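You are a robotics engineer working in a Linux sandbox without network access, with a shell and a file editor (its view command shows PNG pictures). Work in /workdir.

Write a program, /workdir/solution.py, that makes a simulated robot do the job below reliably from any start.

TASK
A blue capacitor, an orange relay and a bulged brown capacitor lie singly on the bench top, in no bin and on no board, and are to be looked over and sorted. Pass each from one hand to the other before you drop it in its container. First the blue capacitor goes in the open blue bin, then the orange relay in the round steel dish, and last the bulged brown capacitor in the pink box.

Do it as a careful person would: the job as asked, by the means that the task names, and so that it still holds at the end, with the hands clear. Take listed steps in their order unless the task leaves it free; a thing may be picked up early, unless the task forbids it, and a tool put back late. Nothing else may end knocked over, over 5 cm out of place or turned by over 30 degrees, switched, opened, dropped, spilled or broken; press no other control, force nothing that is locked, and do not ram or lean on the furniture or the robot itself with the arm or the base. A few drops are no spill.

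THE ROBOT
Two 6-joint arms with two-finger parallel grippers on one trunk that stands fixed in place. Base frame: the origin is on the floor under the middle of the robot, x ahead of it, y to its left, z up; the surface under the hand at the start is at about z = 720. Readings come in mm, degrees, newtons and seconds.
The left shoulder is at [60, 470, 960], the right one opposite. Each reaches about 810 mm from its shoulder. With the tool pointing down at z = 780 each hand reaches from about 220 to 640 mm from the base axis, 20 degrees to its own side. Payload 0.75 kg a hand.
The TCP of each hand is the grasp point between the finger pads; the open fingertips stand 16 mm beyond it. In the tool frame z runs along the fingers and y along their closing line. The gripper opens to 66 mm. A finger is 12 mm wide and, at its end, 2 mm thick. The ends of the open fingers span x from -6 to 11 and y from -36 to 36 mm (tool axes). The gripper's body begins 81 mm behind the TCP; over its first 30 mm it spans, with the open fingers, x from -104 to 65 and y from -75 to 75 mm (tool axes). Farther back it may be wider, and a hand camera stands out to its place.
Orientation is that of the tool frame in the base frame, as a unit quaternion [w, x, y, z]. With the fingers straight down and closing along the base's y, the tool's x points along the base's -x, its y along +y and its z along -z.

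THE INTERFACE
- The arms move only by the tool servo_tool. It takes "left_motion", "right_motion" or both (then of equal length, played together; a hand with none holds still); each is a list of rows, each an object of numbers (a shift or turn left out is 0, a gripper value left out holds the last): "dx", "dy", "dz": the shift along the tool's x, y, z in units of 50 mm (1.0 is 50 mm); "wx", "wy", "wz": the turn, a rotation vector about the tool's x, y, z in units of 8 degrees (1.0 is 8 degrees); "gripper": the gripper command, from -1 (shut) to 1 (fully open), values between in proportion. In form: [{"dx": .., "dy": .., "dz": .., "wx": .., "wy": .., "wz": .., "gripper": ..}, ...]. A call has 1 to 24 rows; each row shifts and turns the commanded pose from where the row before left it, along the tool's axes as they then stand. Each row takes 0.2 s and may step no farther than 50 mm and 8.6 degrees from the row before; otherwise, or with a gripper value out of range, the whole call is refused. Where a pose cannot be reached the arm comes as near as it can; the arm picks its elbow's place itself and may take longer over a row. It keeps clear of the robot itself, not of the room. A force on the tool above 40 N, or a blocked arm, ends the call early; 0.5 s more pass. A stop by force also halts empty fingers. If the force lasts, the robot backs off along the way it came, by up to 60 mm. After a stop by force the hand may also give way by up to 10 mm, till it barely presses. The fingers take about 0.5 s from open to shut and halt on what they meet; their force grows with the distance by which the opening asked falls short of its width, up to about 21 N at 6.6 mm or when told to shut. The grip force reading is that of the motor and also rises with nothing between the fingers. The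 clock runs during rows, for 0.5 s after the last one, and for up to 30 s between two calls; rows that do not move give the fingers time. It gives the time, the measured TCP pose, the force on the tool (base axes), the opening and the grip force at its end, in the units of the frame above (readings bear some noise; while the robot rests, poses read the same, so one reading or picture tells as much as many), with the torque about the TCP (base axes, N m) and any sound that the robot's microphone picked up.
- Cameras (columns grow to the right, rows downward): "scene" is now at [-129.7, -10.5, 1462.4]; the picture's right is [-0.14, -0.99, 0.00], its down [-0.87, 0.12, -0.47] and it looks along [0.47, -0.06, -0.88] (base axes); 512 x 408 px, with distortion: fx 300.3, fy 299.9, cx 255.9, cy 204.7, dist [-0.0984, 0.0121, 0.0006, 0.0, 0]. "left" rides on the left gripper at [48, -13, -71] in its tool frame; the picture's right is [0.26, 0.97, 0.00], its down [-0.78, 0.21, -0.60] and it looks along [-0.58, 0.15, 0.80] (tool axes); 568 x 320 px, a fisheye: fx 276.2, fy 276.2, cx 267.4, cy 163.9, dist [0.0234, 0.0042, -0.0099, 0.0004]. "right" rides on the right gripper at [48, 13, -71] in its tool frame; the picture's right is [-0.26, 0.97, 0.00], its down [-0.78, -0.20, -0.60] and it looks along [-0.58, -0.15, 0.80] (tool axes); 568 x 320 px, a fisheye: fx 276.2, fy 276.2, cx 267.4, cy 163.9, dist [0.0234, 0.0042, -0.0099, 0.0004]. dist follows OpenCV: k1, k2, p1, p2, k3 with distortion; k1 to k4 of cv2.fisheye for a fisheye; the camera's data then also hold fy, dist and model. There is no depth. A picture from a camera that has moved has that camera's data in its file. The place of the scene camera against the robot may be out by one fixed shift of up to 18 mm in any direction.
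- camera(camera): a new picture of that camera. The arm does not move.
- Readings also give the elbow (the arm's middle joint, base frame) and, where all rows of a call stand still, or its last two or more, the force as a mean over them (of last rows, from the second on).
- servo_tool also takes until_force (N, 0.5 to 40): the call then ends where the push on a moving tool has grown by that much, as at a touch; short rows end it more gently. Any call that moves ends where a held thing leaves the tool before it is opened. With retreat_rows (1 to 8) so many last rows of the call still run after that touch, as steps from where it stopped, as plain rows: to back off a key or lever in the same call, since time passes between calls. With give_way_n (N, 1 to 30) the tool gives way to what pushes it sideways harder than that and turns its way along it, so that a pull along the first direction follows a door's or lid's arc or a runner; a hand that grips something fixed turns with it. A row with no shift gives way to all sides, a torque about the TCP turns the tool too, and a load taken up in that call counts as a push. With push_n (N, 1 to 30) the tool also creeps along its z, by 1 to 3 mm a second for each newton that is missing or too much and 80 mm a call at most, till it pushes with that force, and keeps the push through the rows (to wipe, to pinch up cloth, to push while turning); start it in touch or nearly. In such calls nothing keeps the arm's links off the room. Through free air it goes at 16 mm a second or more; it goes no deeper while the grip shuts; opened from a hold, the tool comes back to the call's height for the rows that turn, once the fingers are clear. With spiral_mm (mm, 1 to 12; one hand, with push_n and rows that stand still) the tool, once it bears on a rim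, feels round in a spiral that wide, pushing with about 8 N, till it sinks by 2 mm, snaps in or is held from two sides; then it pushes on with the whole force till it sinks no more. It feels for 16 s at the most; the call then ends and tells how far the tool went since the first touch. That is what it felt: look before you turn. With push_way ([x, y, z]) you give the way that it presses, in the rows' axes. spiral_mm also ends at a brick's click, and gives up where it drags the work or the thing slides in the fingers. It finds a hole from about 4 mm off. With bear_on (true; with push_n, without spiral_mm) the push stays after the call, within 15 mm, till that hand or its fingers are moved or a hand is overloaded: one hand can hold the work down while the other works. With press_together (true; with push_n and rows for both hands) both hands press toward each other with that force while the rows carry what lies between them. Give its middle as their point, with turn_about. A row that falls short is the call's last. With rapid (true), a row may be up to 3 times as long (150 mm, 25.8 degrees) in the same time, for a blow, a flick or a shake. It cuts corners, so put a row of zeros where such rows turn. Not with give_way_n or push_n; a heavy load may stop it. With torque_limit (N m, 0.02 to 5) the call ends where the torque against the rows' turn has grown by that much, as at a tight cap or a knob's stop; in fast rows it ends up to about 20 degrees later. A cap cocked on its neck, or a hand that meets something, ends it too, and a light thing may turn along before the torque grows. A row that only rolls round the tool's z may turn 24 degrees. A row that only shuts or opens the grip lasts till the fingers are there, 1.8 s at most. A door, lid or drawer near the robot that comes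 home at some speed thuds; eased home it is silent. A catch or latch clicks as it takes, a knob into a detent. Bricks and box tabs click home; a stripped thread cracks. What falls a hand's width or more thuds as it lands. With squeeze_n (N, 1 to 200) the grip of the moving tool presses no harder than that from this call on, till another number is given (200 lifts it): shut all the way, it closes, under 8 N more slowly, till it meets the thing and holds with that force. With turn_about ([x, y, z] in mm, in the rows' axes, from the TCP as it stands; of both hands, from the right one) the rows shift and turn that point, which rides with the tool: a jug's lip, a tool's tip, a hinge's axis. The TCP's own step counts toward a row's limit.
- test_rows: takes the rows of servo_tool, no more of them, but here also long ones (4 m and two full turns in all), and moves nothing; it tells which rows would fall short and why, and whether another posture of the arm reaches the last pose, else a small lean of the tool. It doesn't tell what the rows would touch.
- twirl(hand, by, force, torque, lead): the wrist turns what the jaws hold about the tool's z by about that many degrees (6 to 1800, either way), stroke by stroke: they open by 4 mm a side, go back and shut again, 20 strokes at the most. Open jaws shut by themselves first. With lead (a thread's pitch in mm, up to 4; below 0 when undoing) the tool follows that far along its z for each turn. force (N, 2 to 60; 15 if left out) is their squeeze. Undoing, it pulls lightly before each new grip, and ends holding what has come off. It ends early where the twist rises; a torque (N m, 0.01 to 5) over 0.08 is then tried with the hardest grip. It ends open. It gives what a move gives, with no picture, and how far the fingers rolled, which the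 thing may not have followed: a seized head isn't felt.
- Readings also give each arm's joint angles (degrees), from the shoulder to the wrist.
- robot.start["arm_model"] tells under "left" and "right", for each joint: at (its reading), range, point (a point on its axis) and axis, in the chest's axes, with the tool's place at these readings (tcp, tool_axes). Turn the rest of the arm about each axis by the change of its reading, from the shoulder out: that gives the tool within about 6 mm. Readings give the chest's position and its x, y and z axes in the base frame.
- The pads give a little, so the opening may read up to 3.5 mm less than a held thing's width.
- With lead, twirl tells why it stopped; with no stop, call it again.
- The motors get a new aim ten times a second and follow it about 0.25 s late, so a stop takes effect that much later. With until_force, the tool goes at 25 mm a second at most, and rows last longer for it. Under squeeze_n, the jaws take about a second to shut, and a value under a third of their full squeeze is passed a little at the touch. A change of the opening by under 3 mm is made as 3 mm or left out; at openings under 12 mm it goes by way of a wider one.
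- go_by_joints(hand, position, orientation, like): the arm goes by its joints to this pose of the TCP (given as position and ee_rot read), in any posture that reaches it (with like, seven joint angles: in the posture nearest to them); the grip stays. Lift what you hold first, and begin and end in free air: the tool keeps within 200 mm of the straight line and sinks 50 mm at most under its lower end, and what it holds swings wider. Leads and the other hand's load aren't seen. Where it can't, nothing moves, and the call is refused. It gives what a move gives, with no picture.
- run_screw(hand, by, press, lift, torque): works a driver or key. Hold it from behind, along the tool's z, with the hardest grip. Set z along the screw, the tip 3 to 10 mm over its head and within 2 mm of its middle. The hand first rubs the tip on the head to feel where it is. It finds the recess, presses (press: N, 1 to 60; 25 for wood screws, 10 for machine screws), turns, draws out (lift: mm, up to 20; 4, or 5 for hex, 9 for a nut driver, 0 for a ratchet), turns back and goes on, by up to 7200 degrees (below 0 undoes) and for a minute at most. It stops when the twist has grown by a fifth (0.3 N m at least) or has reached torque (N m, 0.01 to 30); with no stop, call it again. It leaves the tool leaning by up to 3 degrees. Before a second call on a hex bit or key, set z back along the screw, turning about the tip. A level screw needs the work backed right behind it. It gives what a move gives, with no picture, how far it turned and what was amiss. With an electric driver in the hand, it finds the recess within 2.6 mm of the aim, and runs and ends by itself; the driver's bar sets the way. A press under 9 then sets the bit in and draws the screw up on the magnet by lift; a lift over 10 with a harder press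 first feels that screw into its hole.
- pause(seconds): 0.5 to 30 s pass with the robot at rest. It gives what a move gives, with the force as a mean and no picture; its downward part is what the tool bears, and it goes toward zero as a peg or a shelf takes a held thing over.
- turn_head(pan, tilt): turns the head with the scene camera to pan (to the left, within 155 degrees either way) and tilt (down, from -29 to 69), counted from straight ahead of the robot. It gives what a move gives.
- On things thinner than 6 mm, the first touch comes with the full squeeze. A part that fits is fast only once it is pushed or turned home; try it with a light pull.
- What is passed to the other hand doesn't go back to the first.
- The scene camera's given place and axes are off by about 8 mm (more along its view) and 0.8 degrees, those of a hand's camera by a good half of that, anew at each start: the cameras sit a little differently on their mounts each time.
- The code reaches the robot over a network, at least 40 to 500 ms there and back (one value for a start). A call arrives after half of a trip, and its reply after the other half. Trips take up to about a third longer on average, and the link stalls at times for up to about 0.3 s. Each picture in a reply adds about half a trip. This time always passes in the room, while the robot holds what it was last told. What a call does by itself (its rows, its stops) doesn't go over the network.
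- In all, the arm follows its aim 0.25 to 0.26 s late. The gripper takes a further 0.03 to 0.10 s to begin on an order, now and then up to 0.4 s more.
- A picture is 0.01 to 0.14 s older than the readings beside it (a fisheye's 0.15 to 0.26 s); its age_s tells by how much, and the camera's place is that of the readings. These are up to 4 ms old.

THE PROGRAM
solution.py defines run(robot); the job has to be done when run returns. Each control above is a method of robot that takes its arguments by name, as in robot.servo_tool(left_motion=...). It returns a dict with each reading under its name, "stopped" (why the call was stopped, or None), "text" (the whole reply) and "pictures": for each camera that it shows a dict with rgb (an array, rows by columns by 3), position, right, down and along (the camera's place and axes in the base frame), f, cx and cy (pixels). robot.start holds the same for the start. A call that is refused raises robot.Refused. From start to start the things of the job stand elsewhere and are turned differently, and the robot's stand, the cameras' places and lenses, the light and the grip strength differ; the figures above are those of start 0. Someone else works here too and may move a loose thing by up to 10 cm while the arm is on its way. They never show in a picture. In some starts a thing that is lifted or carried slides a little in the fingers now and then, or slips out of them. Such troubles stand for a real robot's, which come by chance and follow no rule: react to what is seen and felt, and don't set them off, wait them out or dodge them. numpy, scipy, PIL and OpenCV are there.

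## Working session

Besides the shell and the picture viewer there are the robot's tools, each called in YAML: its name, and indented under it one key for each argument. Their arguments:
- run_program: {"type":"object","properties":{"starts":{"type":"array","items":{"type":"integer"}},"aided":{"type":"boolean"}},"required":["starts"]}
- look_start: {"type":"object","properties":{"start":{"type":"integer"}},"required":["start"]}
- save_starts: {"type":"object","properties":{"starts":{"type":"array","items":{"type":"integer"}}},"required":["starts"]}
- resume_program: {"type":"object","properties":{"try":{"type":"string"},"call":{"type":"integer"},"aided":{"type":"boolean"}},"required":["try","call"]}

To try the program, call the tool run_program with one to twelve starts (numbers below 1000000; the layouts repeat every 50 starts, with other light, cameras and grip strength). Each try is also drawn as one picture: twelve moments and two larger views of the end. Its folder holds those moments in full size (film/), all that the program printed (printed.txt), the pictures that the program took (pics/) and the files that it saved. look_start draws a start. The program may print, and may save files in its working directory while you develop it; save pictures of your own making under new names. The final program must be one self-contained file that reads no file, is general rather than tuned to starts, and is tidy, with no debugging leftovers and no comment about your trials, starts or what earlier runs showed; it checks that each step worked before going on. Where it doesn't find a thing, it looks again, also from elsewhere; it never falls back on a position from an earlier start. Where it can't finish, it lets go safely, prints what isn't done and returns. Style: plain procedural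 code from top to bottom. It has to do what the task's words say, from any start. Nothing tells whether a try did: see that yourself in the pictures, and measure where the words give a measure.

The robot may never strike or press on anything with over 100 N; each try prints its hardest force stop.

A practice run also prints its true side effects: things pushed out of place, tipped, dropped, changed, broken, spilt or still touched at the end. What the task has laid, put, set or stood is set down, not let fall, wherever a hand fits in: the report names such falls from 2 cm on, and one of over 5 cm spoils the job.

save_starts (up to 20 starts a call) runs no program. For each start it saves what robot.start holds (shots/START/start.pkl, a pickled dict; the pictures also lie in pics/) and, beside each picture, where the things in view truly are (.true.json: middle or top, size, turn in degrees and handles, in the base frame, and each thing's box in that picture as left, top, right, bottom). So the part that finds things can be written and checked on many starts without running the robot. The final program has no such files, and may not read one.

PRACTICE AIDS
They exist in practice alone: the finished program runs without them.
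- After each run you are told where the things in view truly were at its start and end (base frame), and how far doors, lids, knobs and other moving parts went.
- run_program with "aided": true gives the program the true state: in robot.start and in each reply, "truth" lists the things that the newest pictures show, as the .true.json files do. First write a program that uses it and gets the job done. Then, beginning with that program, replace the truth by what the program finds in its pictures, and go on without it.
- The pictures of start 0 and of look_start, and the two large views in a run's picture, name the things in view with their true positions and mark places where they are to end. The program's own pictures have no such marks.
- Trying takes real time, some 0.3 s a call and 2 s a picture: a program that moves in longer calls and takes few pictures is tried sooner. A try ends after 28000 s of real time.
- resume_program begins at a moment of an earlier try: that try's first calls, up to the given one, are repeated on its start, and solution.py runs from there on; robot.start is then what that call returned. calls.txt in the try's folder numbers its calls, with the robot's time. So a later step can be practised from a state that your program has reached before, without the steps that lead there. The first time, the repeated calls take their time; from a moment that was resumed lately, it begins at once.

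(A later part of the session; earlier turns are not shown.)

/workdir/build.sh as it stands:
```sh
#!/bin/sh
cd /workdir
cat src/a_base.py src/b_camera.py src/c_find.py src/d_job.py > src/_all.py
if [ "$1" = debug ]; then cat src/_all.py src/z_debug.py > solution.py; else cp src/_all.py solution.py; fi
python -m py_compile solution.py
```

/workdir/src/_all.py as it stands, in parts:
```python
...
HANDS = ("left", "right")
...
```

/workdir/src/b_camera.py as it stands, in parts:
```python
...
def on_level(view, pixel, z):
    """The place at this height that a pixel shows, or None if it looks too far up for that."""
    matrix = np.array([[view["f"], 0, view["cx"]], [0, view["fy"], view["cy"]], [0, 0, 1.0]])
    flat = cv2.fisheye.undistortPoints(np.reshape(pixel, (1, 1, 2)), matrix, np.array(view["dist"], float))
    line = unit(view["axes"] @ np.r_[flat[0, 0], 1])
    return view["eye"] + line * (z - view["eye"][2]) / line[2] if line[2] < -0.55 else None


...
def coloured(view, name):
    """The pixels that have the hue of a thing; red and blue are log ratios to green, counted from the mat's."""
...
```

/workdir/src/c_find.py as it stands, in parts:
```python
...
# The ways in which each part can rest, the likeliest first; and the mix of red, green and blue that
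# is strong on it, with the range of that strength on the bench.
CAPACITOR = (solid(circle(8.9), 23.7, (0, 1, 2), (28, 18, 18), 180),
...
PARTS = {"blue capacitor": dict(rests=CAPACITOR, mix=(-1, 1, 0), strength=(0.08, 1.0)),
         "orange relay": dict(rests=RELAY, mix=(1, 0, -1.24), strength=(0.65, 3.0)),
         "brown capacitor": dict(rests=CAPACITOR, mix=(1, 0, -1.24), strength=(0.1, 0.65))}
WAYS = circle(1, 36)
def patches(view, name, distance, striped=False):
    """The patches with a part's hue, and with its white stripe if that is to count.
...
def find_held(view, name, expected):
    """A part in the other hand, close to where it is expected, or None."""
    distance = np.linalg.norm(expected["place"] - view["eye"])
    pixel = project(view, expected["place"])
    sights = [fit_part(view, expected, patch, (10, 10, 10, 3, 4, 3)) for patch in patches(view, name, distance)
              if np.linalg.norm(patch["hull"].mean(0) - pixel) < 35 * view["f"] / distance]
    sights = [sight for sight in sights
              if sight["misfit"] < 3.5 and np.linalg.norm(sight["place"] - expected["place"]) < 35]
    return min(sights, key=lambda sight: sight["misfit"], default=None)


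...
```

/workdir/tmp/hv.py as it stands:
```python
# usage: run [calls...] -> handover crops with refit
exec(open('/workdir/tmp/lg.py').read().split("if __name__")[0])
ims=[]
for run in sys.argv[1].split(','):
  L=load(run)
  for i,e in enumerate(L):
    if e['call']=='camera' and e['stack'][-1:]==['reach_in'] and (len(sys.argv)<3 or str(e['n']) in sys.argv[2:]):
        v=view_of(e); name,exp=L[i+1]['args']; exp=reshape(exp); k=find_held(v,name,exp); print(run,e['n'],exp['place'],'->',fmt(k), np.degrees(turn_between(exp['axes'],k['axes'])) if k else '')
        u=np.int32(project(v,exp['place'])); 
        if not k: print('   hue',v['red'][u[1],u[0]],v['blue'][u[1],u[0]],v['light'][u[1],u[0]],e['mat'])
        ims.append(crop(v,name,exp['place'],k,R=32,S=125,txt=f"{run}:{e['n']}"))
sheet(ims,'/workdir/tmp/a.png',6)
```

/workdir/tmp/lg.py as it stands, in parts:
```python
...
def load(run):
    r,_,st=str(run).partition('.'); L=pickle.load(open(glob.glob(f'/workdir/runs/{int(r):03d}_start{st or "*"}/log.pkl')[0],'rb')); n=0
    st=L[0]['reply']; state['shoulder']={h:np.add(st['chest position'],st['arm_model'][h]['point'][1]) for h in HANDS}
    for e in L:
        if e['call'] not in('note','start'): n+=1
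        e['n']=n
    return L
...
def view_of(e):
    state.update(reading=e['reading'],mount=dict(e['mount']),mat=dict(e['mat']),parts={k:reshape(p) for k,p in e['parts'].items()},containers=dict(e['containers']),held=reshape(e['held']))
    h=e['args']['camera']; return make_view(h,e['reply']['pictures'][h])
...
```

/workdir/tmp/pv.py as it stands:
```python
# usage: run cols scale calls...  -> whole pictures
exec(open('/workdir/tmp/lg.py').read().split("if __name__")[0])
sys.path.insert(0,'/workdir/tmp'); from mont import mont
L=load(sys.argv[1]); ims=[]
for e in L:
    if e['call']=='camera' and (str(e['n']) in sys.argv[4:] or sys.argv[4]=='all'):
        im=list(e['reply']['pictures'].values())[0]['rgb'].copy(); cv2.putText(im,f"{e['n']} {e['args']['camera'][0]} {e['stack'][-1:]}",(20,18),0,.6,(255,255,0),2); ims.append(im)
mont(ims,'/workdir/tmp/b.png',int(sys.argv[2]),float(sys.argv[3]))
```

View /workdir/tmp/b.png

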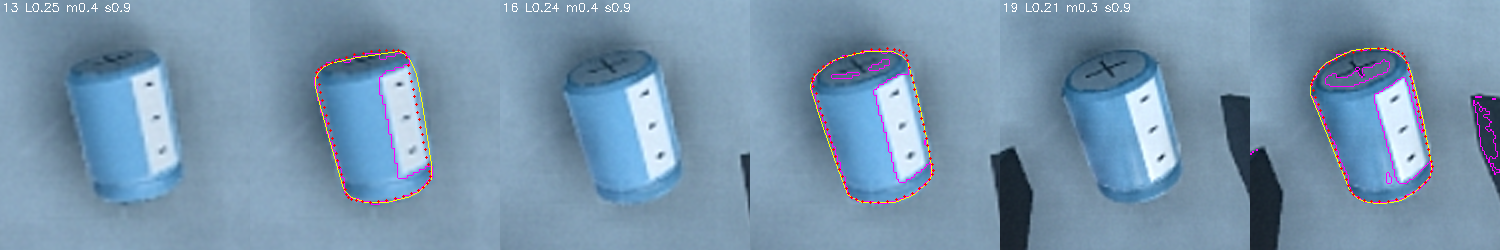

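```bash
cd /workdir; cat runs/011_start13/printed.txt | cut -c1-200 | head -50; python tmp/hv.py 11.13 | head -30; python tmp/pv.py 11.13 2 1.0 $(python tmp/lg.py 11.13 0 60 | grep "look.*reach_in" | head -2 | cut -d' ' -f1)
```

```text
FAILED find_held ['blue capacitor'] 28
FAILED reach_in ['left', 'blue capacitor'] 28
FAILED find_held ['blue capacitor'] 32
FAILED reach_in ['left', 'blue capacitor'] 32
FAILED find_held ['blue capacitor'] 36
FAILED reach_in ['left', 'blue capacitor'] 36
FAILED hand_over ['right', 'blue capacitor'] 37
FAILED find_held ['blue capacitor'] 68
FAILED reach_in ['left', 'blue capacitor'] 68
FAILED find_held ['blue capacitor'] 72
FAILED reach_in ['left', 'blue capacitor'] 72
FAILED find_held ['blue capacitor'] 75
FAILED reach_in ['left', 'blue capacitor'] 75
FAILED hand_over ['right', 'blue capacitor'] 76
FAILED find_held ['blue capacitor'] 104
FAILED reach_in ['left', 'blue capacitor'] 104
FAILED find_held ['blue capacitor'] 109
FAILED reach_in ['left', 'blue capacitor'] 109
FAILED find_held ['blue capacitor'] 114
FAILED reach_in ['left', 'blue capacitor'] 114
FAILED hand_over ['right', 'blue capacitor'] 115
FAILED find_held ['blue capacitor'] 146
FAILED reach_in ['left', 'blue capacitor'] 146
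FAILED find_held ['blue capacitor'] 149
FAILED reach_in ['left', 'blue capacitor'] 149
FAILED find_held ['blue capacitor'] 152
FAILED reach_in ['left', 'blue capacitor'] 152
FAILED hand_over ['right', 'blue capacitor'] 153
FAILED find_held ['blue capacitor'] 183
FAILED reach_in ['left', 'blue capacitor'] 183
FAILED find_held ['blue capacitor'] 186
FAILED reach_in ['left', 'blue capacitor'] 186
FAILED find_held ['blue capacitor'] 189
FAILED reach_in ['left', 'blue capacitor'] 189
FAILED hand_over ['right', 'blue capacitor'] 190
Traceback (most recent call last):
  File "solution.py", line 1107, in run
    _run(_tap(robot))
    ~~~~^^^^^^^^^^^^^
  File "solution.py", line 1056, in run
    while jobs and sort_part(*jobs[0]):
                   ~~~~~~~~~^^^^^^^^^^
  File "solution.py", line 1095, in g
    r = f(*a, **k)
  File "solution.py", line 1016, in sort_part
    grasp = pick(hand, name)
  File "solution.py", line 1095, in g
    r = f(*a, **k)
  File "solution.py", line 834, in pick
    grasp = straddle(hand, name, choose_grasp)
11.13 28 [333.4 -26.6 870.5] -> None 
   hue 0.12592745 -0.07164581 [1.8 1.6 1.5] {'left': array([-0.1,  0.1], dtype=float32), 'right': array([-0.1,  0.1], dtype=float32)}
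11.13 32 [333.8 -26.4 872. ] -> None 
   hue 0.12316656 -0.07404669 [1.6 1.5 1.3] {'left': array([-0.1,  0.1], dtype=float32), 'right': array([-0.1,  0.1], dtype=float32)}
11.13 36 [334.5 -26.  873.3] -> None 
   hue 0.12263727 -0.07386787 [1.7 1.5 1.4] {'left': array([-0.1,  0.1], dtype=float32), 'right': array([-0.1,  0.1], dtype=float32)}
11.13 68 [336.6 -44.2 873.3] -> None 
   hue -0.12517262 0.014656469 [0.1 0.1 0.1] {'left': array([-0.1,  0.1], dtype=float32), 'right': array([-0.1,  0.1], dtype=float32)}
11.13 72 [336.9 -43.7 873.7] -> None 
   hue -0.19411778 0.015990898 [0.  0.1 0.1] {'left': array([-0.1,  0.1], dtype=float32), 'right': array([-0.1,  0.1], dtype=float32)}
11.13 75 [337.  -43.1 873.7] -> None 
   hue -0.221133 0.009332821 [0.1 0.1 0.1] {'left': array([-0.1,  0.1], dtype=float32), 'right': array([-0.1,  0.1], dtype=float32)}
11.13 104 [336.2 -47.1 873.5] -> None 
   hue 0.12510538 -0.07472952 [1.8 1.6 1.5] {'left': array([-0.1,  0.1], dtype=float32), 'right': array([-0.1,  0.1], dtype=float32)}
11.13 109 [336.2 -46.6 873.8] -> None 
   hue 0.12259197 -0.072867945 [1.8 1.6 1.5] {'left': array([-0.1,  0.1], dtype=float32), 'right': array([-0.1,  0.1], dtype=float32)}
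11.13 114 [336.6 -45.9 873.7] -> None 
   hue 0.12348986 -0.07520588 [1.8 1.6 1.4] {'left': array([-0.1,  0.1], dtype=float32), 'right': array([-0.1,  0.1], dtype=float32)}
11.13 146 [337.3 -45.3 873.6] -> None 
   hue 0.12452698 -0.075144365 [1.6 1.4 1.3] {'left': array([-0.1,  0.1], dtype=float32), 'right': array([-0.1,  0.1], dtype=float32)}
11.13 149 [338.  -45.  873.7] -> None 
   hue 0.12223387 -0.07629497 [1.8 1.6 1.5] {'left': array([-0.1,  0.1], dtype=float32), 'right': array([-0.1,  0.1], dtype=float32)}
11.13 152 [338.2 -44.8 873.7] -> None 
   hue 0.12570477 -0.07166584 [1.7 1.5 1.4] {'left': array([-0.1,  0.1], dtype=float32), 'right': array([-0.1,  0.1], dtype=float32)}
11.13 183 [355.5 -45.1 873.5] -> None 
   hue 0.121958256 -0.07397373 [1.8 1.6 1.4] {'left': array([-0.1,  0.1], dtype=float32), 'right': array([-0.1,  0.1], dtype=float32)}
11.13 186 [355.9 -44.6 873.8] -> None 
   hue 0.12336922 -0.07381971 [1.7 1.5 1.4] {'left': array([-0.1,  0.1], dtype=float32), 'right': array([-0.1,  0.1], dtype=float32)}
11.13 189 [355.7 -44.4 873.8] -> None 
   hue 0.12168074 -0.07478149 [1.6 1.5 1.3] {'left': array([-0.1,  0.1], dtype=float32), 'right': array([-0.1,  0.1], dtype=float32)}
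```

View /workdir/tmp/a.png

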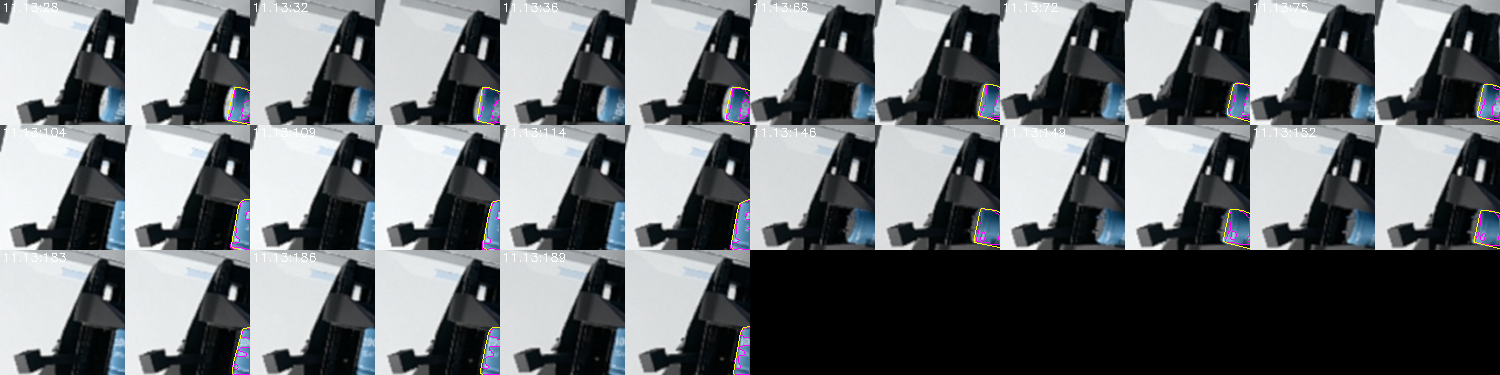

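View /workdir/tmp/b.png

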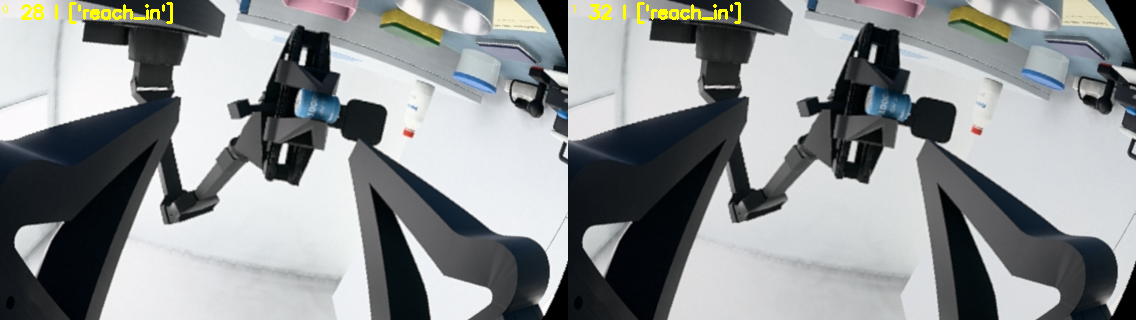

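```bash
cd /workdir; sed -i 's/< 35 \* view\["f"\] \/ distance\]/< 80 * view["f"] \/ distance]/; s/expected\["place"\]) < 35\]/expected["place"]) < 80]/' src/c_find.py; ./build.sh debug; python tmp/hv.py 11.3,10.3; python tmp/hv.py 11.13 28 68 104 146 183; python - <<'E'
exec(open('/workdir/tmp/lg.py').read().split("if __name__")[0])
for r in ('11.3','11.13'):
    L=load(r); e=[e for e in L if e['call']=='camera'][-1]
    for h in HANDS:
        m=e['mount'][h]; print(r,h,round(m['share'],2),m['pose'][0],np.round(m['pose'][1][:,2],3).tolist())
E
python tmp/lg.py 11.13 0 30 "blue capacitor" "steel dish"
```

```text
11.3 30 [355.1  -6.6 870.5] -> [348.9 -12.  862.3] y0 [28 18 18] s0.84 m0.8 L0.21 [-0.  -0.5  2. ]
11.3 32 [348.9 -12.  862.3] -> [348.6  -9.7 864.3] y0 [28 18 18] s0.82 m0.5 L0.21 [0.1 0.4 0.2]
11.3 34 [348.6  -9.7 864.3] -> [348.2  -8.1 864.8] y-0 [28 18 18] s0.86 m0.6 L0.21 [-0.1 -0.6 -0. ]
11.3 75 [371.7 -16.  874.7] -> [374.1 -27.  882.2] y-80 [24 29 15] s0.61 m1.6 L1.08 [-0.2  0.   2.3]
11.3 77 [374.1 -27.  882.2] -> [374.  -24.4 881.1] y-83 [24 29 15] s0.63 m1.6 L1.08 [ 0.3  0.2 -0.6]
11.3 79 [374.  -24.4 881.1] -> [373.8 -19.9 880.1] y-80 [24 29 15] s1.00 m1.7 L1.08 [13.6 -0.5  0.5]
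10.3 31 [355.6  -6.1 869.9] -> [351.8  -9.8 862.4] y-0 [28 18 18] s0.80 m0.7 L0.24 [-0.  -0.7  1.9]
10.3 33 [351.8 -11.2 862.4] -> [351.3  -7.  863.7] y-0 [28 18 18] s0.74 m0.6 L0.24 [ 0.  -0.   0.1]
10.3 35 [351.3  -7.2 863.7] -> [351.1  -4.8 863.8] y-8 [28 18 18] s0.81 m0.6 L0.24 [-0.3 -7.8 -2.3]
10.3 91 [374.3  -6.1 870.9] -> [367.3   5.  863.3] y0 [24 29 15] s0.80 m1.7 L1.17 [-0.   0.   1.4]
10.3 93 [367.3   1.8 862.9] -> [366.3   3.2 862.3] y0 [24 29 15] s0.63 m1.8 L1.17 [-0.   0.3 -0.2]
10.3 95 [366.2   2.4 862.3] -> [367.4 -12.  862.7] y0 [24 29 15] s0.67 m0.9 L1.17 [-0.   0.3  0.2]
11.13 28 [333.4 -26.6 870.5] -> [373.2 -27.7 884.8] y10 [28 18 18] s0.94 m0.8 L0.25 [ 0.  10.4 -2.5]
11.13 68 [336.6 -44.2 873.3] -> [377.2 -45.8 886.1] y8 [28 18 18] s1.00 m0.6 L0.22 [ 0.1  8.4 -0.5]
11.13 104 [336.2 -47.1 873.5] -> [374.3 -44.7 884. ] y92 [28 18 18] s0.84 m0.4 L0.25 [ 0.1  9.2 -0.1]
11.13 146 [337.3 -45.3 873.6] -> [375.8 -50.2 887.3] y180 [28 18 18] s0.81 m0.6 L0.27 [ 0.1 -0.4 -1.6]
11.13 183 [355.5 -45.1 873.5] -> [392.6 -38.5 885.5] y-88 [28 18 18] s0.92 m0.6 L0.24 [-0.  -8.   0.6]
11.3 left 1.0 [ 49.1  -7.5 -75.8] [-0.577, 0.158, 0.801]
11.3 right 1.0 [ 45.   10.5 -68.6] [-0.576, -0.154, 0.803]
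11.13 left 1.0 [ 50.5 -13.7 -70.3] [-0.577, 0.156, 0.802]
11.13 right 0.97 [ 41.5  10.9 -69.1] [-0.576, -0.154, 0.802]
1 l 11 [301.  367.4 943.6] o65.9 [11 -7  2] ['park'] 
2 l 1 [301.8 369.  942.6] o65.9 [-3  3  2] ['park'] 
3 r 7 [ 302.3 -368.9  943.3] o65.9 [11  4  2] ['park'] 
4 r 1 [ 302.2 -369.3  942.8] o65.9 [0 0 4] ['park'] 
5 l 9 [249.8 111.9 938.1] o65.9 [-5 13 -3] [] 
6 look left []
      find_part ['blue capacitor'] [ 268.6 -154.2  729. ] y1 [28 18 18] s0.94 m0.9 L0.16
7 l 9 [301.4 369.  936.6] o65.9 [12 -6  0] ['park'] 
8 l 1 [301.5 369.9 936.7] o65.9 [10 -3  1] ['park'] 
9 r 9 [ 250.9 -108.4  936.7] o65.9 [ -6 -13  -4] [] 
10 look right []
      find_container ['steel dish'] [454. -80.] y0 0.79/0.95
      find_part ['blue capacitor'] [ 287.8 -167.4  728.9] y2 [28 18 18] s0.72 m0.6 L0.24
      choose_grasp ['right', 'blue capacitor'] y2 t-12 w18+18 room14
11 r 5 [ 267.6 -169.3  825.2] o65.9 [0 3 6] ['pick', 'hover'] 
12 r 2 [ 274.  -167.8  795.9] o65.9 [0 3 7] ['pick', 'hover'] 
13 look right ['hover']
      find_part ['blue capacitor'] [ 279.3 -161.5  723.4] y4 [28 18 18] s0.81 m0.4 L0.26
      choose_grasp ['right', 'blue capacitor'] y4 t0 w18+18 room13
      hover ['right', 'blue capacitor'] y4 t0 w18+18 room13
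14 r grip [ 273.5 -168.7  794.8] o35.8 [-4 -6  2] ['sort_part', 'pick'] 
15 r 3 [ 279.5 -160.6  767.3] o35.8 [ -8 -10   3] ['descend', 'settle'] 
16 look right ['descend']
      find_part ['blue capacitor'] [ 276.  -162.3  727.1] y3 [28 18 18] s0.81 m0.2 L0.26
17 r 4 [ 274.5 -163.5  739.4] o35.8 [2 2 7] ['descend', 'settle'] 
18 look right ['descend']
      find_part ['blue capacitor'] [ 274.4 -161.2  727.4] y3 [28 18 18] s0.86 m0.3 L0.25
19 r 3 [ 275.9 -160.1  721.9] o35.8 [-6 -8  6] ['descend', 'settle'] 
20 r 2 [ 274.7 -160.7  719.8] o35.8 [5 6 8] ['descend', 'settle'] 
      descend ['right', 'blue capacitor'] True
21 r grip [ 275.2 -165.2  719.7] o16.3 [ 3 -1 12] ['sort_part', 'pick'] 
22 r 7 [ 270.9 -163.1  823.6] o16.3 [ 1  1 -8] ['sort_part', 'pick'] 
      pick ['right', 'blue capacitor'] y4 t0 w18+18 room13
23 l 22 [336.3 126.7 942.7] o65.9 [4 1 6] ['sort_part', 'hand_over'] 
24 r 15 [335.2 -20.  904.3] o16.3 [4 3 1] ['sort_part', 'hand_over'] 
25 r 3 [332.9 -20.6 858.1] o16.3 [-8 -7  7] ['hand_over', 'settle'] 
26 r 2 [333.9 -19.1 868.9] o16.3 [  0   2 -10] ['hand_over', 'settle'] 
27 l 4 [335.1  51.7 885.9] o65.9 [-8  8  6] ['reach_in', 'settle'] 
28 look left ['reach_in']
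      find_held ['blue capacitor'] None
      reach_in ['left', 'blue capacitor'] None
29 l 4 [333.3 128.6 901.7] o65.9 [ 10  -6 -10] ['sort_part', 'hand_over'] 
30 l 4 [335.6  53.1 890.8] o65.9 [-8  8  6] ['reach_in', 'settle'] 
```

```bash
cd /workdir; sed -i 's/R=32,S=125/R=28,S=250/; s/a.png.,6)/a.png'"'"',3)/' tmp/hv.py; python tmp/hv.py 11.3,10.3 75 77 79 91 93 95; python tmp/lg.py 11.3 72 84
```

```text
11.3 75 [371.7 -16.  874.7] -> [374.1 -27.  882.2] y-80 [24 29 15] s0.61 m1.6 L1.08 [-0.2  0.   2.3]
11.3 77 [374.1 -27.  882.2] -> [374.  -24.4 881.1] y-83 [24 29 15] s0.63 m1.6 L1.08 [ 0.3  0.2 -0.6]
11.3 79 [374.  -24.4 881.1] -> [373.8 -19.9 880.1] y-80 [24 29 15] s1.00 m1.7 L1.08 [13.6 -0.5  0.5]
10.3 91 [374.3  -6.1 870.9] -> [367.3   5.  863.3] y0 [24 29 15] s0.80 m1.7 L1.17 [-0.   0.   1.4]
10.3 93 [367.3   1.8 862.9] -> [366.3   3.2 862.3] y0 [24 29 15] s0.63 m1.8 L1.17 [-0.   0.3 -0.2]
10.3 95 [366.2   2.4 862.3] -> [367.4 -12.  862.7] y0 [24 29 15] s0.67 m0.9 L1.17 [-0.   0.3  0.2]
72 l 3 [372.7 -19.7 873.9] o22.8 [1 0 6] ['hand_over', 'settle'] 
73 r 4 [369.4 -95.3 889.3] o66.0 [-10  -6   6] ['reach_in', 'settle'] 
74 r 2 [373.2 -92.7 892.8] o66.0 [-4 -2 -5] ['reach_in', 'settle'] 
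75 look right ['reach_in']
      find_held ['orange relay'] [374.1 -27.  882.2] y-80 [24 29 15] s0.61 m1.6 L1.08
76 r 2 [374.2 -66.8 890.4] o66.0 [-10  -7   6] ['reach_in', 'settle'] 
77 look right ['reach_in']
      find_held ['orange relay'] [374.  -24.4 881.1] y-83 [24 29 15] s0.63 m1.6 L1.08
78 r 2 [373.7 -38.7 885.2] o66.0 [-9 -9  5] ['reach_in', 'settle'] 
79 look right ['reach_in']
      find_held ['orange relay'] [373.8 -19.9 880.1] y-80 [24 29 15] s1.00 m1.7 L1.08
80 r 4 [373.9 -13.6 878.7] o66.0 [-10  -9   6] ['reach_in', 'settle'] 
      reach_in ['right', 'orange relay'] [373.8 -19.9 880.1] y-80 [24 29 15] s1.00 m1.7 L1.08
81 r grip [375.5 -13.6 878.3] o27.8 [-3 -4  4] ['sort_part', 'hand_over'] 
82 l grip [371.2 -19.8 871.6] o66.0 [ 0 -1 -1] ['sort_part', 'hand_over'] 
83 l 4 [353.1  54.5 885.9] o66.0 [  8  -8 -11] ['sort_part', 'hand_over'] 
      hand_over ['left', 'orange relay'] True
84 l 19 [298.1 371.3 935.6] o66.0 [13 -4  0] ['put_in', 'park'] 
```

View /workdir/tmp/a.png

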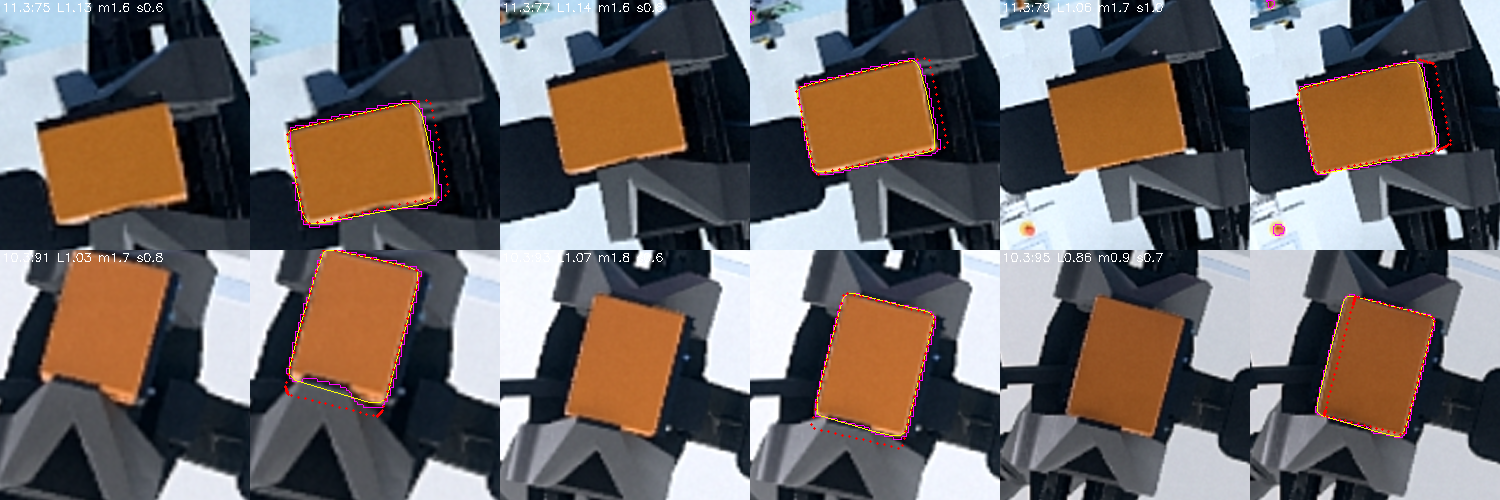

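```bash
cd /workdir; python tmp/lg.py 11.13 0 260 "steel dish" | grep -E -B1 "find_cont" | grep -v '^--' | paste - - | awk '{print $1,$3,$(NF-5),$(NF-4),$(NF-3),$(NF-2),$NF}' | head -40; python - <<'E'
exec(open('/workdir/tmp/lg.py').read().split("if __name__")[0])
L=load('11.3')
for e in L:
    if e['call']=='camera' and e['n'] in (6,10,13,55,58,99,104,111,115,159,162,170):
        v=view_of(e)
        for name in ('brown capacitor','orange relay'):
          for p in patches(v,name,v['eye'][2]-720,name[0]=='b'):
            m=np.zeros(v['red'].shape,np.uint8); cv2.fillConvexPoly(m,np.int32(p['hull']),1); m=(m>0)&coloured(v,name)
            pl=on_level(v,p['hull'].mean(0),729)
            if pl is not None and pl[0]<660 and PARTS[name]['strength'][0]<p['level']<PARTS[name]['strength'][1]: print(e['n'],name[:5],pl[:2].round(),'L%.2f r%.2f b%.2f g%.2f'%(p['level'],np.median(v['red'][m]),np.median(v['blue'][m]),np.median(v['light'][...,1][m])))
E
```

```text
10 right ['steel dish'] [454. -80.] 0.79/0.95
50 right ['steel dish'] [452. -86.] 0.58/0.64
52 right ['steel dish'] [450. -86.] 0.41/0.51
89 right ['steel dish'] [464. -92.] 0.61/0.65
91 right ['steel dish'] [460. -94.] 0.66/0.80
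119 right ['steel dish'] [472. -96.] 0.38/0.45
127 right ['steel dish'] [466. -94.] 0.62/0.67
129 right ['steel dish'] [464. -96.] 0.65/0.74
165 right ['steel dish'] [466. -94.] 0.60/0.66
167 right ['steel dish'] [454. -90.] 0.31/0.38
194 right ['steel dish'] [474. -98.] 0.40/0.49
202 right ['steel dish'] [470. -98.] 0.48/0.55
6 brown [309.  -9.] L0.25 r0.30 b-0.17 g0.55
6 brown [595.  67.] L0.57 r0.22 b-0.59 g0.97
10 brown [308. -15.] L0.28 r0.38 b-0.24 g0.44
10 orang [365. -71.] L1.08 r0.60 b-0.64 g0.89
13 brown [315.  -8.] L0.32 r0.50 b-0.32 g0.38
13 orang [371. -77.] L0.89 r0.56 b-0.51 g0.83
58 orang [367. -61.] L1.06 r0.60 b-0.84 g0.79
99 brown [576.  87.] L0.63 r0.22 b-0.59 g1.07
99 orang [473. -68.] L1.01 r0.68 b-1.07 g0.62
111 brown [308. -10.] L0.24 r0.30 b-0.17 g0.53
111 brown [593.  68.] L0.53 r0.22 b-0.59 g0.97
115 brown [308. -11.] L0.24 r0.31 b-0.18 g0.53
115 brown [597.  68.] L0.57 r0.21 b-0.58 g0.98
159 brown [309. -10.] L0.23 r0.30 b-0.18 g0.54
162 brown [306.  -8.] L0.31 r0.41 b-0.26 g0.47
170 brown [306.  -5.] L0.36 r0.54 b-0.39 g0.32
```

```bash
cd /workdir; python - <<'E'
exec(open('/workdir/tmp/lg.py').read().split("if __name__")[0])
L=load('11.13')
for e in L[1:12]:
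    if e['call']!='note': print(e['call'],list(e['reply']['pictures']), e['reply'].get('sound'))
print([k for k in L[3]['reply']] if 'reply' in L[3] else [k for k in L[1]['reply']])
import collections
print(collections.Counter(l for e in L if 'reply' in e for l in e['reply']['text'].split('\n') if 'sound' in l.lower() or 'heard' in l.lower()))
E
python tmp/lg.py 11.13 36 68 "none" | cut -c1-120; ls runs/011_start13/film
```

```text
servo_tool [] None
go_by_joints [] None
servo_tool [] None
go_by_joints [] None
servo_tool [] None
['stopped', 'text', 't', 'left_position', 'left_ee_rot', 'left_wrist_force', 'left_wrist_torque', 'left_opening', 'left_grip_force', 'left_joint angles', 'left_elbow', 'right_position', 'right_ee_rot', 'right_wrist_force', 'right_wrist_torque', 'right_opening', 'right_grip_force', 'right_joint angles', 'right_elbow', 'chest position', 'chest axes', 'head pan, tilt', 'pictures']
Counter()
36 look left ['reach_in']
      find_held ['blue capacitor'] None
      reach_in ['left', 'blue capacitor'] None
37 l 4 [332.6 128.8 904.4] o65.9 [  9  -6 -11] ['sort_part', 'hand_over'] 
      hand_over ['right', 'blue capacitor'] False
38 l 23 [300.7 367.9 938.1] o65.9 [12 -3  2] ['set_down', 'park'] 
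39 l 1 [300.9 369.9 937.8] o65.9 [ 1  1 -3] ['set_down', 'park'] 
40 r 18 [ 251.5 -110.2  936.5] o16.3 [ 9 14  0] ['sort_part', 'set_down'] 
41 look right ['set_down']
42 r 9 [336.2 -21.  825.8] o16.3 [-12 -18   1] ['sort_part', 'set_down'] 
43 r 3 [335.5 -21.5 783.9] o16.3 [-6 -9  3] ['sort_part', 'set_down'] 
44 r 6 [336.9 -15.2 729.7] o16.3 [-1 -2  5] ['release', 'settle'] 
45 r 3 [332.8 -23.  721.9] o16.3 [2 3 4] ['release', 'settle'] 
46 r grip [332.4 -23.  721.5] o26.2 [-2 -2  4] ['set_down', 'release'] 
47 r 8 [332.6 -21.  822.3] o26.2 [ 6  9 -7] ['set_down', 'release'] 
48 r grip [332.6 -21.1 823.5] o65.9 [ 9 15 -6] ['set_down', 'release'] 
      release ['right', 'blue capacitor'] True
      set_down ['right', 'blue capacitor'] None
49 r 2 [330.9 -24.9 843.1] o65.9 [10 17 -4] ['sort_part', 'search'] 
50 look right ['search']
      search ['blue capacitor'] True
      choose_grasp ['right', 'blue capacitor'] y59 t0 w18+18 room19
      choose_grasp ['right', 'blue capacitor'] y59 t0 w18+18 room19
51 r 3 [335.7 -27.4 802.7] o65.9 [1 4 5] ['pick', 'hover'] 
52 look right ['hover']
      choose_grasp ['right', 'blue capacitor'] y58 t-6 w18+18 room16
      hover ['right', 'blue capacitor'] y58 t-6 w18+18 room16
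53 r grip [335.9 -28.6 799.8] o35.8 [-7 -9  3] ['sort_part', 'pick'] 
54 r 2 [333.1 -31.6 767.4] o35.8 [10 16 -6] ['descend', 'settle'] 
55 r 2 [334.4 -31.5 770.8] o35.8 [10 17 -7] ['descend', 'settle'] 
56 look right ['descend']
57 r 5 [335.1 -24.6 744.4] o35.8 [ -8 -13   6] ['descend', 'settle'] 
58 r 2 [332.2 -28.  738. ] o35.8 [2 4 4] ['descend', 'settle'] 
59 look right ['descend']
60 r 3 [333.3 -22.5 723.3] o35.8 [ -7 -12   6] ['descend', 'settle'] 
61 r 3 [333.3 -25.1 720. ] o35.8 [4 8 8] ['descend', 'settle'] 
      descend ['right', 'blue capacitor'] True
62 r grip [333.9 -25.9 719.7] o16.3 [1 1 6] ['sort_part', 'pick'] 
63 r 8 [327.4 -35.4 820.5] o16.3 [ 0  0 -9] ['sort_part', 'pick'] 
      pick ['right', 'blue capacitor'] y58 t-6 w18+18 room16
64 l 22 [336.8 107.1 940.1] o65.9 [3 1 6] ['sort_part', 'hand_over'] 
65 r 16 [334.2 -43.1 895.2] o16.3 [  9   6 -10] ['sort_part', 'hand_over'] 
66 r 3 [336.5 -37.5 871.9] o16.3 [-7 -6  8] ['hand_over', 'settle'] 
67 l 4 [336.8  33.4 892.4] o65.9 [-8  9  6] ['reach_in', 'settle'] 
68 look left ['reach_in']
      find_held ['blue capacitor'] None
      reach_in ['left', 'blue capacitor'] None
00_0s.png
01_21s.png
02_44s.png
03_63s.png
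04_86s.png
05_104s.png
06_135s.png
07_159s.png
08_205s.png
09_242s.png
10_307s.png
11_357s.png
```

View /workdir/runs/011_start13/film.png

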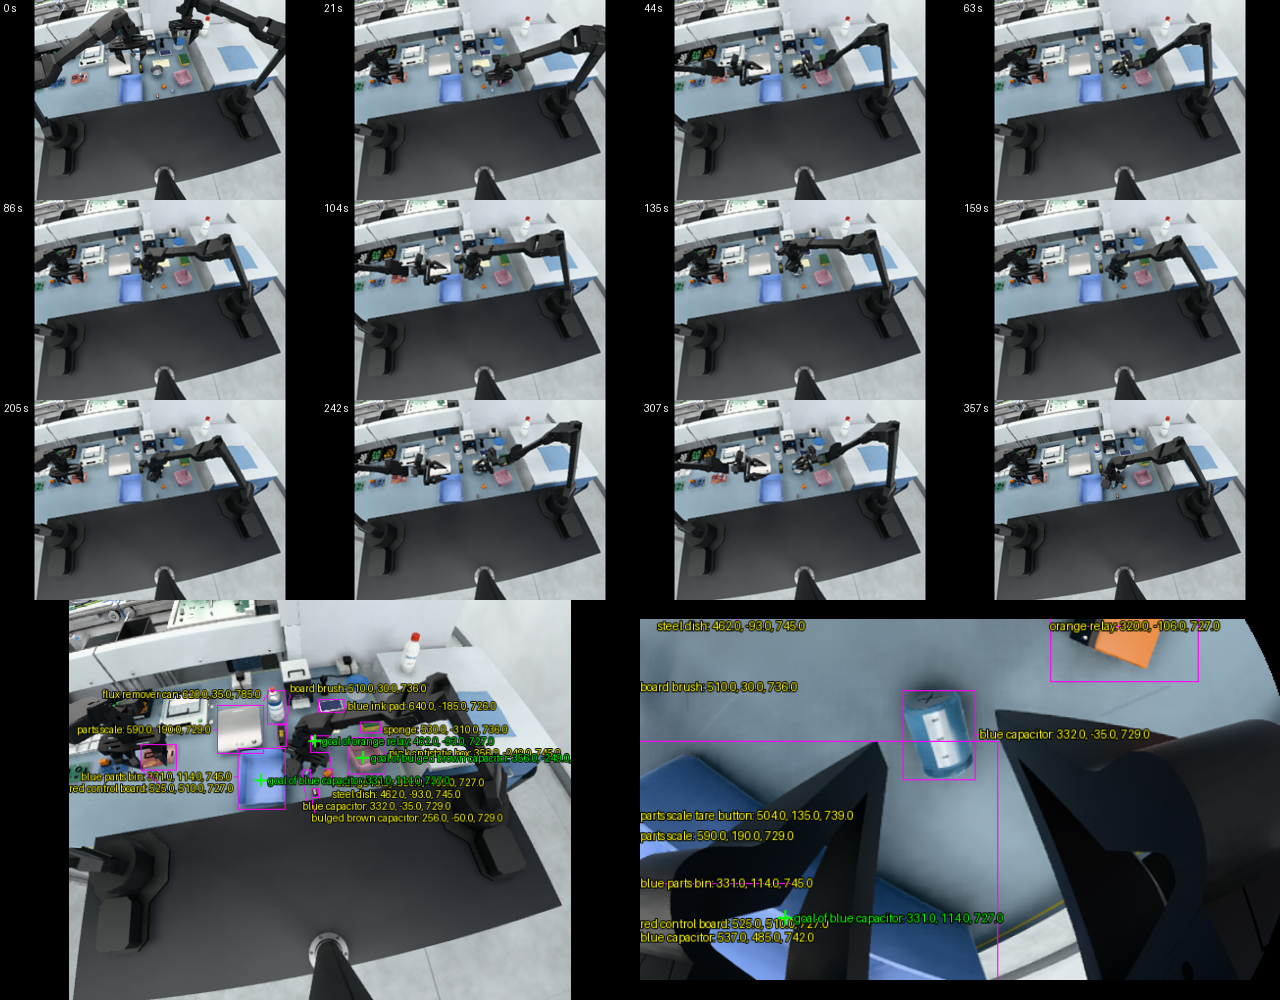

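```bash
cd /workdir; cat > solution.py <<'E'
def run(robot):
    robot.camera(camera="scene")
E
python tmp/lg.py 11.13 68 92 "none" | cut -c1-100 | grep -v "^  "
```

```text
68 look left ['reach_in']
69 l 4 [334.6 111.4 910.4] o65.9 [ 10  -6 -10] ['sort_part', 'hand_over'] 
70 l 4 [338.3  35.2 887. ] o65.9 [-8  8  6] ['reach_in', 'settle'] 
71 l 2 [337.7  34.8 889.2] o65.9 [  2   0 -10] ['reach_in', 'settle'] 
72 look left ['reach_in']
73 l 4 [337.1 111.9 907.1] o65.9 [  9  -8 -10] ['sort_part', 'hand_over'] 
74 l 4 [338.3  35.  892. ] o65.9 [-8  8  6] ['reach_in', 'settle'] 
75 look left ['reach_in']
76 l 4 [335.2 115.2 907.6] o65.9 [  9  -7 -10] ['sort_part', 'hand_over'] 
77 l 23 [302.2 367.  939.6] o65.9 [12 -3  2] ['set_down', 'park'] 
78 l 1 [302.3 368.1 939.5] o65.9 [ 5 -3  0] ['set_down', 'park'] 
79 r 20 [ 249.1 -112.1  933.6] o16.3 [ 9 14  1] ['sort_part', 'set_down'] 
80 look right ['set_down']
81 r 8 [376.7 -62.2 823.3] o16.3 [-12 -16   1] ['sort_part', 'set_down'] 
82 r 3 [373.8 -61.4 787.3] o16.3 [2 3 6] ['sort_part', 'set_down'] 
83 r 6 [375.6 -56.2 730.5] o16.3 [-6 -6  6] ['release', 'settle'] 
84 r 3 [372.8 -62.5 724.2] o16.3 [-4 -5  4] ['release', 'settle'] 
85 r grip [372.2 -64.2 723.7] o26.2 [-5 -6  4] ['set_down', 'release'] 
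86 r 8 [374.8 -61.9 822.9] o26.2 [-1  1 -8] ['set_down', 'release'] 
87 r grip [375.6 -61.8 824.6] o65.9 [10 13 -4] ['set_down', 'release'] 
88 r 2 [372.8 -63.3 843.5] o65.9 [13 16 -4] ['sort_part', 'search'] 
89 look right ['search']
90 r 13 [380.6 -60.6 793.1] o65.9 [2 3 6] ['pick', 'hover'] 
91 look right ['hover']
92 r grip [380.6 -61.  792.4] o46.1 [-2 -3  4] ['sort_part', 'pick'] 
```

resume_program:
  try: "011_start13"
  call: 63

```text
start 13: the program ran to its end; ended at 99 s after 1 calls; force stops 0; side effects: capacitor is still touched; picture: runs/012_start13/film.png
truly, at the start (base frame, mm): blue capacitor middle [276.0, -160.0, 729.0], turned -90.0 degrees; blue parts bin middle [331.0, 114.0, 745.0], turned 174.0 degrees; orange relay middle [320.0, -106.0, 727.0], turned -60.0 degrees; steel dish middle [444.0, -81.0, 745.0], turned -97.0 degrees; bulged brown capacitor middle [256.0, -50.0, 729.0], turned -90.0 degrees; pink antistatic box middle [356.0, -249.0, 745.0], turned -170.0 degrees; sponge middle [530.0, -310.0, 736.0]; job card middle [540.0, -130.0, 720.0], turned -93.0 degrees; flux remover spray button middle [620.0, 35.0, 862.0], slid to -0.0 (shut 0.0, open 3.0); board brush middle [510.0, 30.0, 736.0], turned 0.0 degrees; parts scale tare button middle [504.0, 135.0, 739.0], slid to -0.0 (shut 0.0, open 2.0); blue ink pad middle [640.0, -185.0, 726.0], turned -90.0 degrees; flux remover can middle [620.0, 35.0, 785.0], turned -90.0 degrees; print button middle [700.0, -93.0, 784.0], slid to -0.0 (shut 0.0, open 3.0); tub lid middle [700.0, -310.0, 776.0], turned -90.0 degrees
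truly, at the end (base frame, mm): blue capacitor middle [328.0, -33.0, 831.0], turned -33.0 degrees; blue parts bin middle [331.0, 114.0, 745.0], turned 174.0 degrees; orange relay middle [320.0, -106.0, 727.0], turned -60.0 degrees; steel dish middle [444.0, -81.0, 745.0], turned -97.0 degrees; bulged brown capacitor middle [256.0, -50.0, 729.0], turned -90.0 degrees; pink antistatic box middle [356.0, -249.0, 745.0], turned -170.0 degrees; board brush middle [510.0, 30.0, 736.0], turned 0.0 degrees; job card middle [540.0, -130.0, 720.0], turned -93.0 degrees; parts scale tare button middle [504.0, 135.0, 739.0], slid to -0.0 (shut 0.0, open 2.0); flux remover spray button middle [620.0, 35.0, 862.0], slid to -0.0 (shut 0.0, open 3.0); flux remover can middle [620.0, 35.0, 785.0], turned -90.0 degrees; red control board middle [525.0, 510.0, 727.0], turned -90.0 degrees; sponge middle [530.0, -310.0, 736.0]; parts scale middle [590.0, 190.0, 729.0], turned -90.0 degrees; blue ink pad middle [640.0, -185.0, 726.0], turned -90.0 degrees; label printer switch middle [700.0, -37.0, 789.0], turned to 0.0 degrees (shut 0.0, open 60.0)
truly, parts that move: flux remover spray button slides from 0 (shut) to 3 (open) mm: -0 at the start, -0 to -0 on the way, -0 at the end; parts scale tare button slides from 0 (shut) to 2 (open) mm: -0 at the start, -0 to -0 on the way, -0 at the end; print button slides from 0 (shut) to 3 (open) mm: -0 at the start, -0 to -0 on the way, -0 at the end; green start button slides from 0 (shut) to 3 (open) mm: -0 at the start, -0 to -0 on the way, -0 at the end; board tester switch turns from 0 (shut) to 60 (open) degrees: 0 at the start, 0 to 0 on the way, 0 at the end; label printer switch turns from 0 (shut) to 60 (open) degrees: 0 at the start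, 0 to 0 on the way, 0 at the end
```

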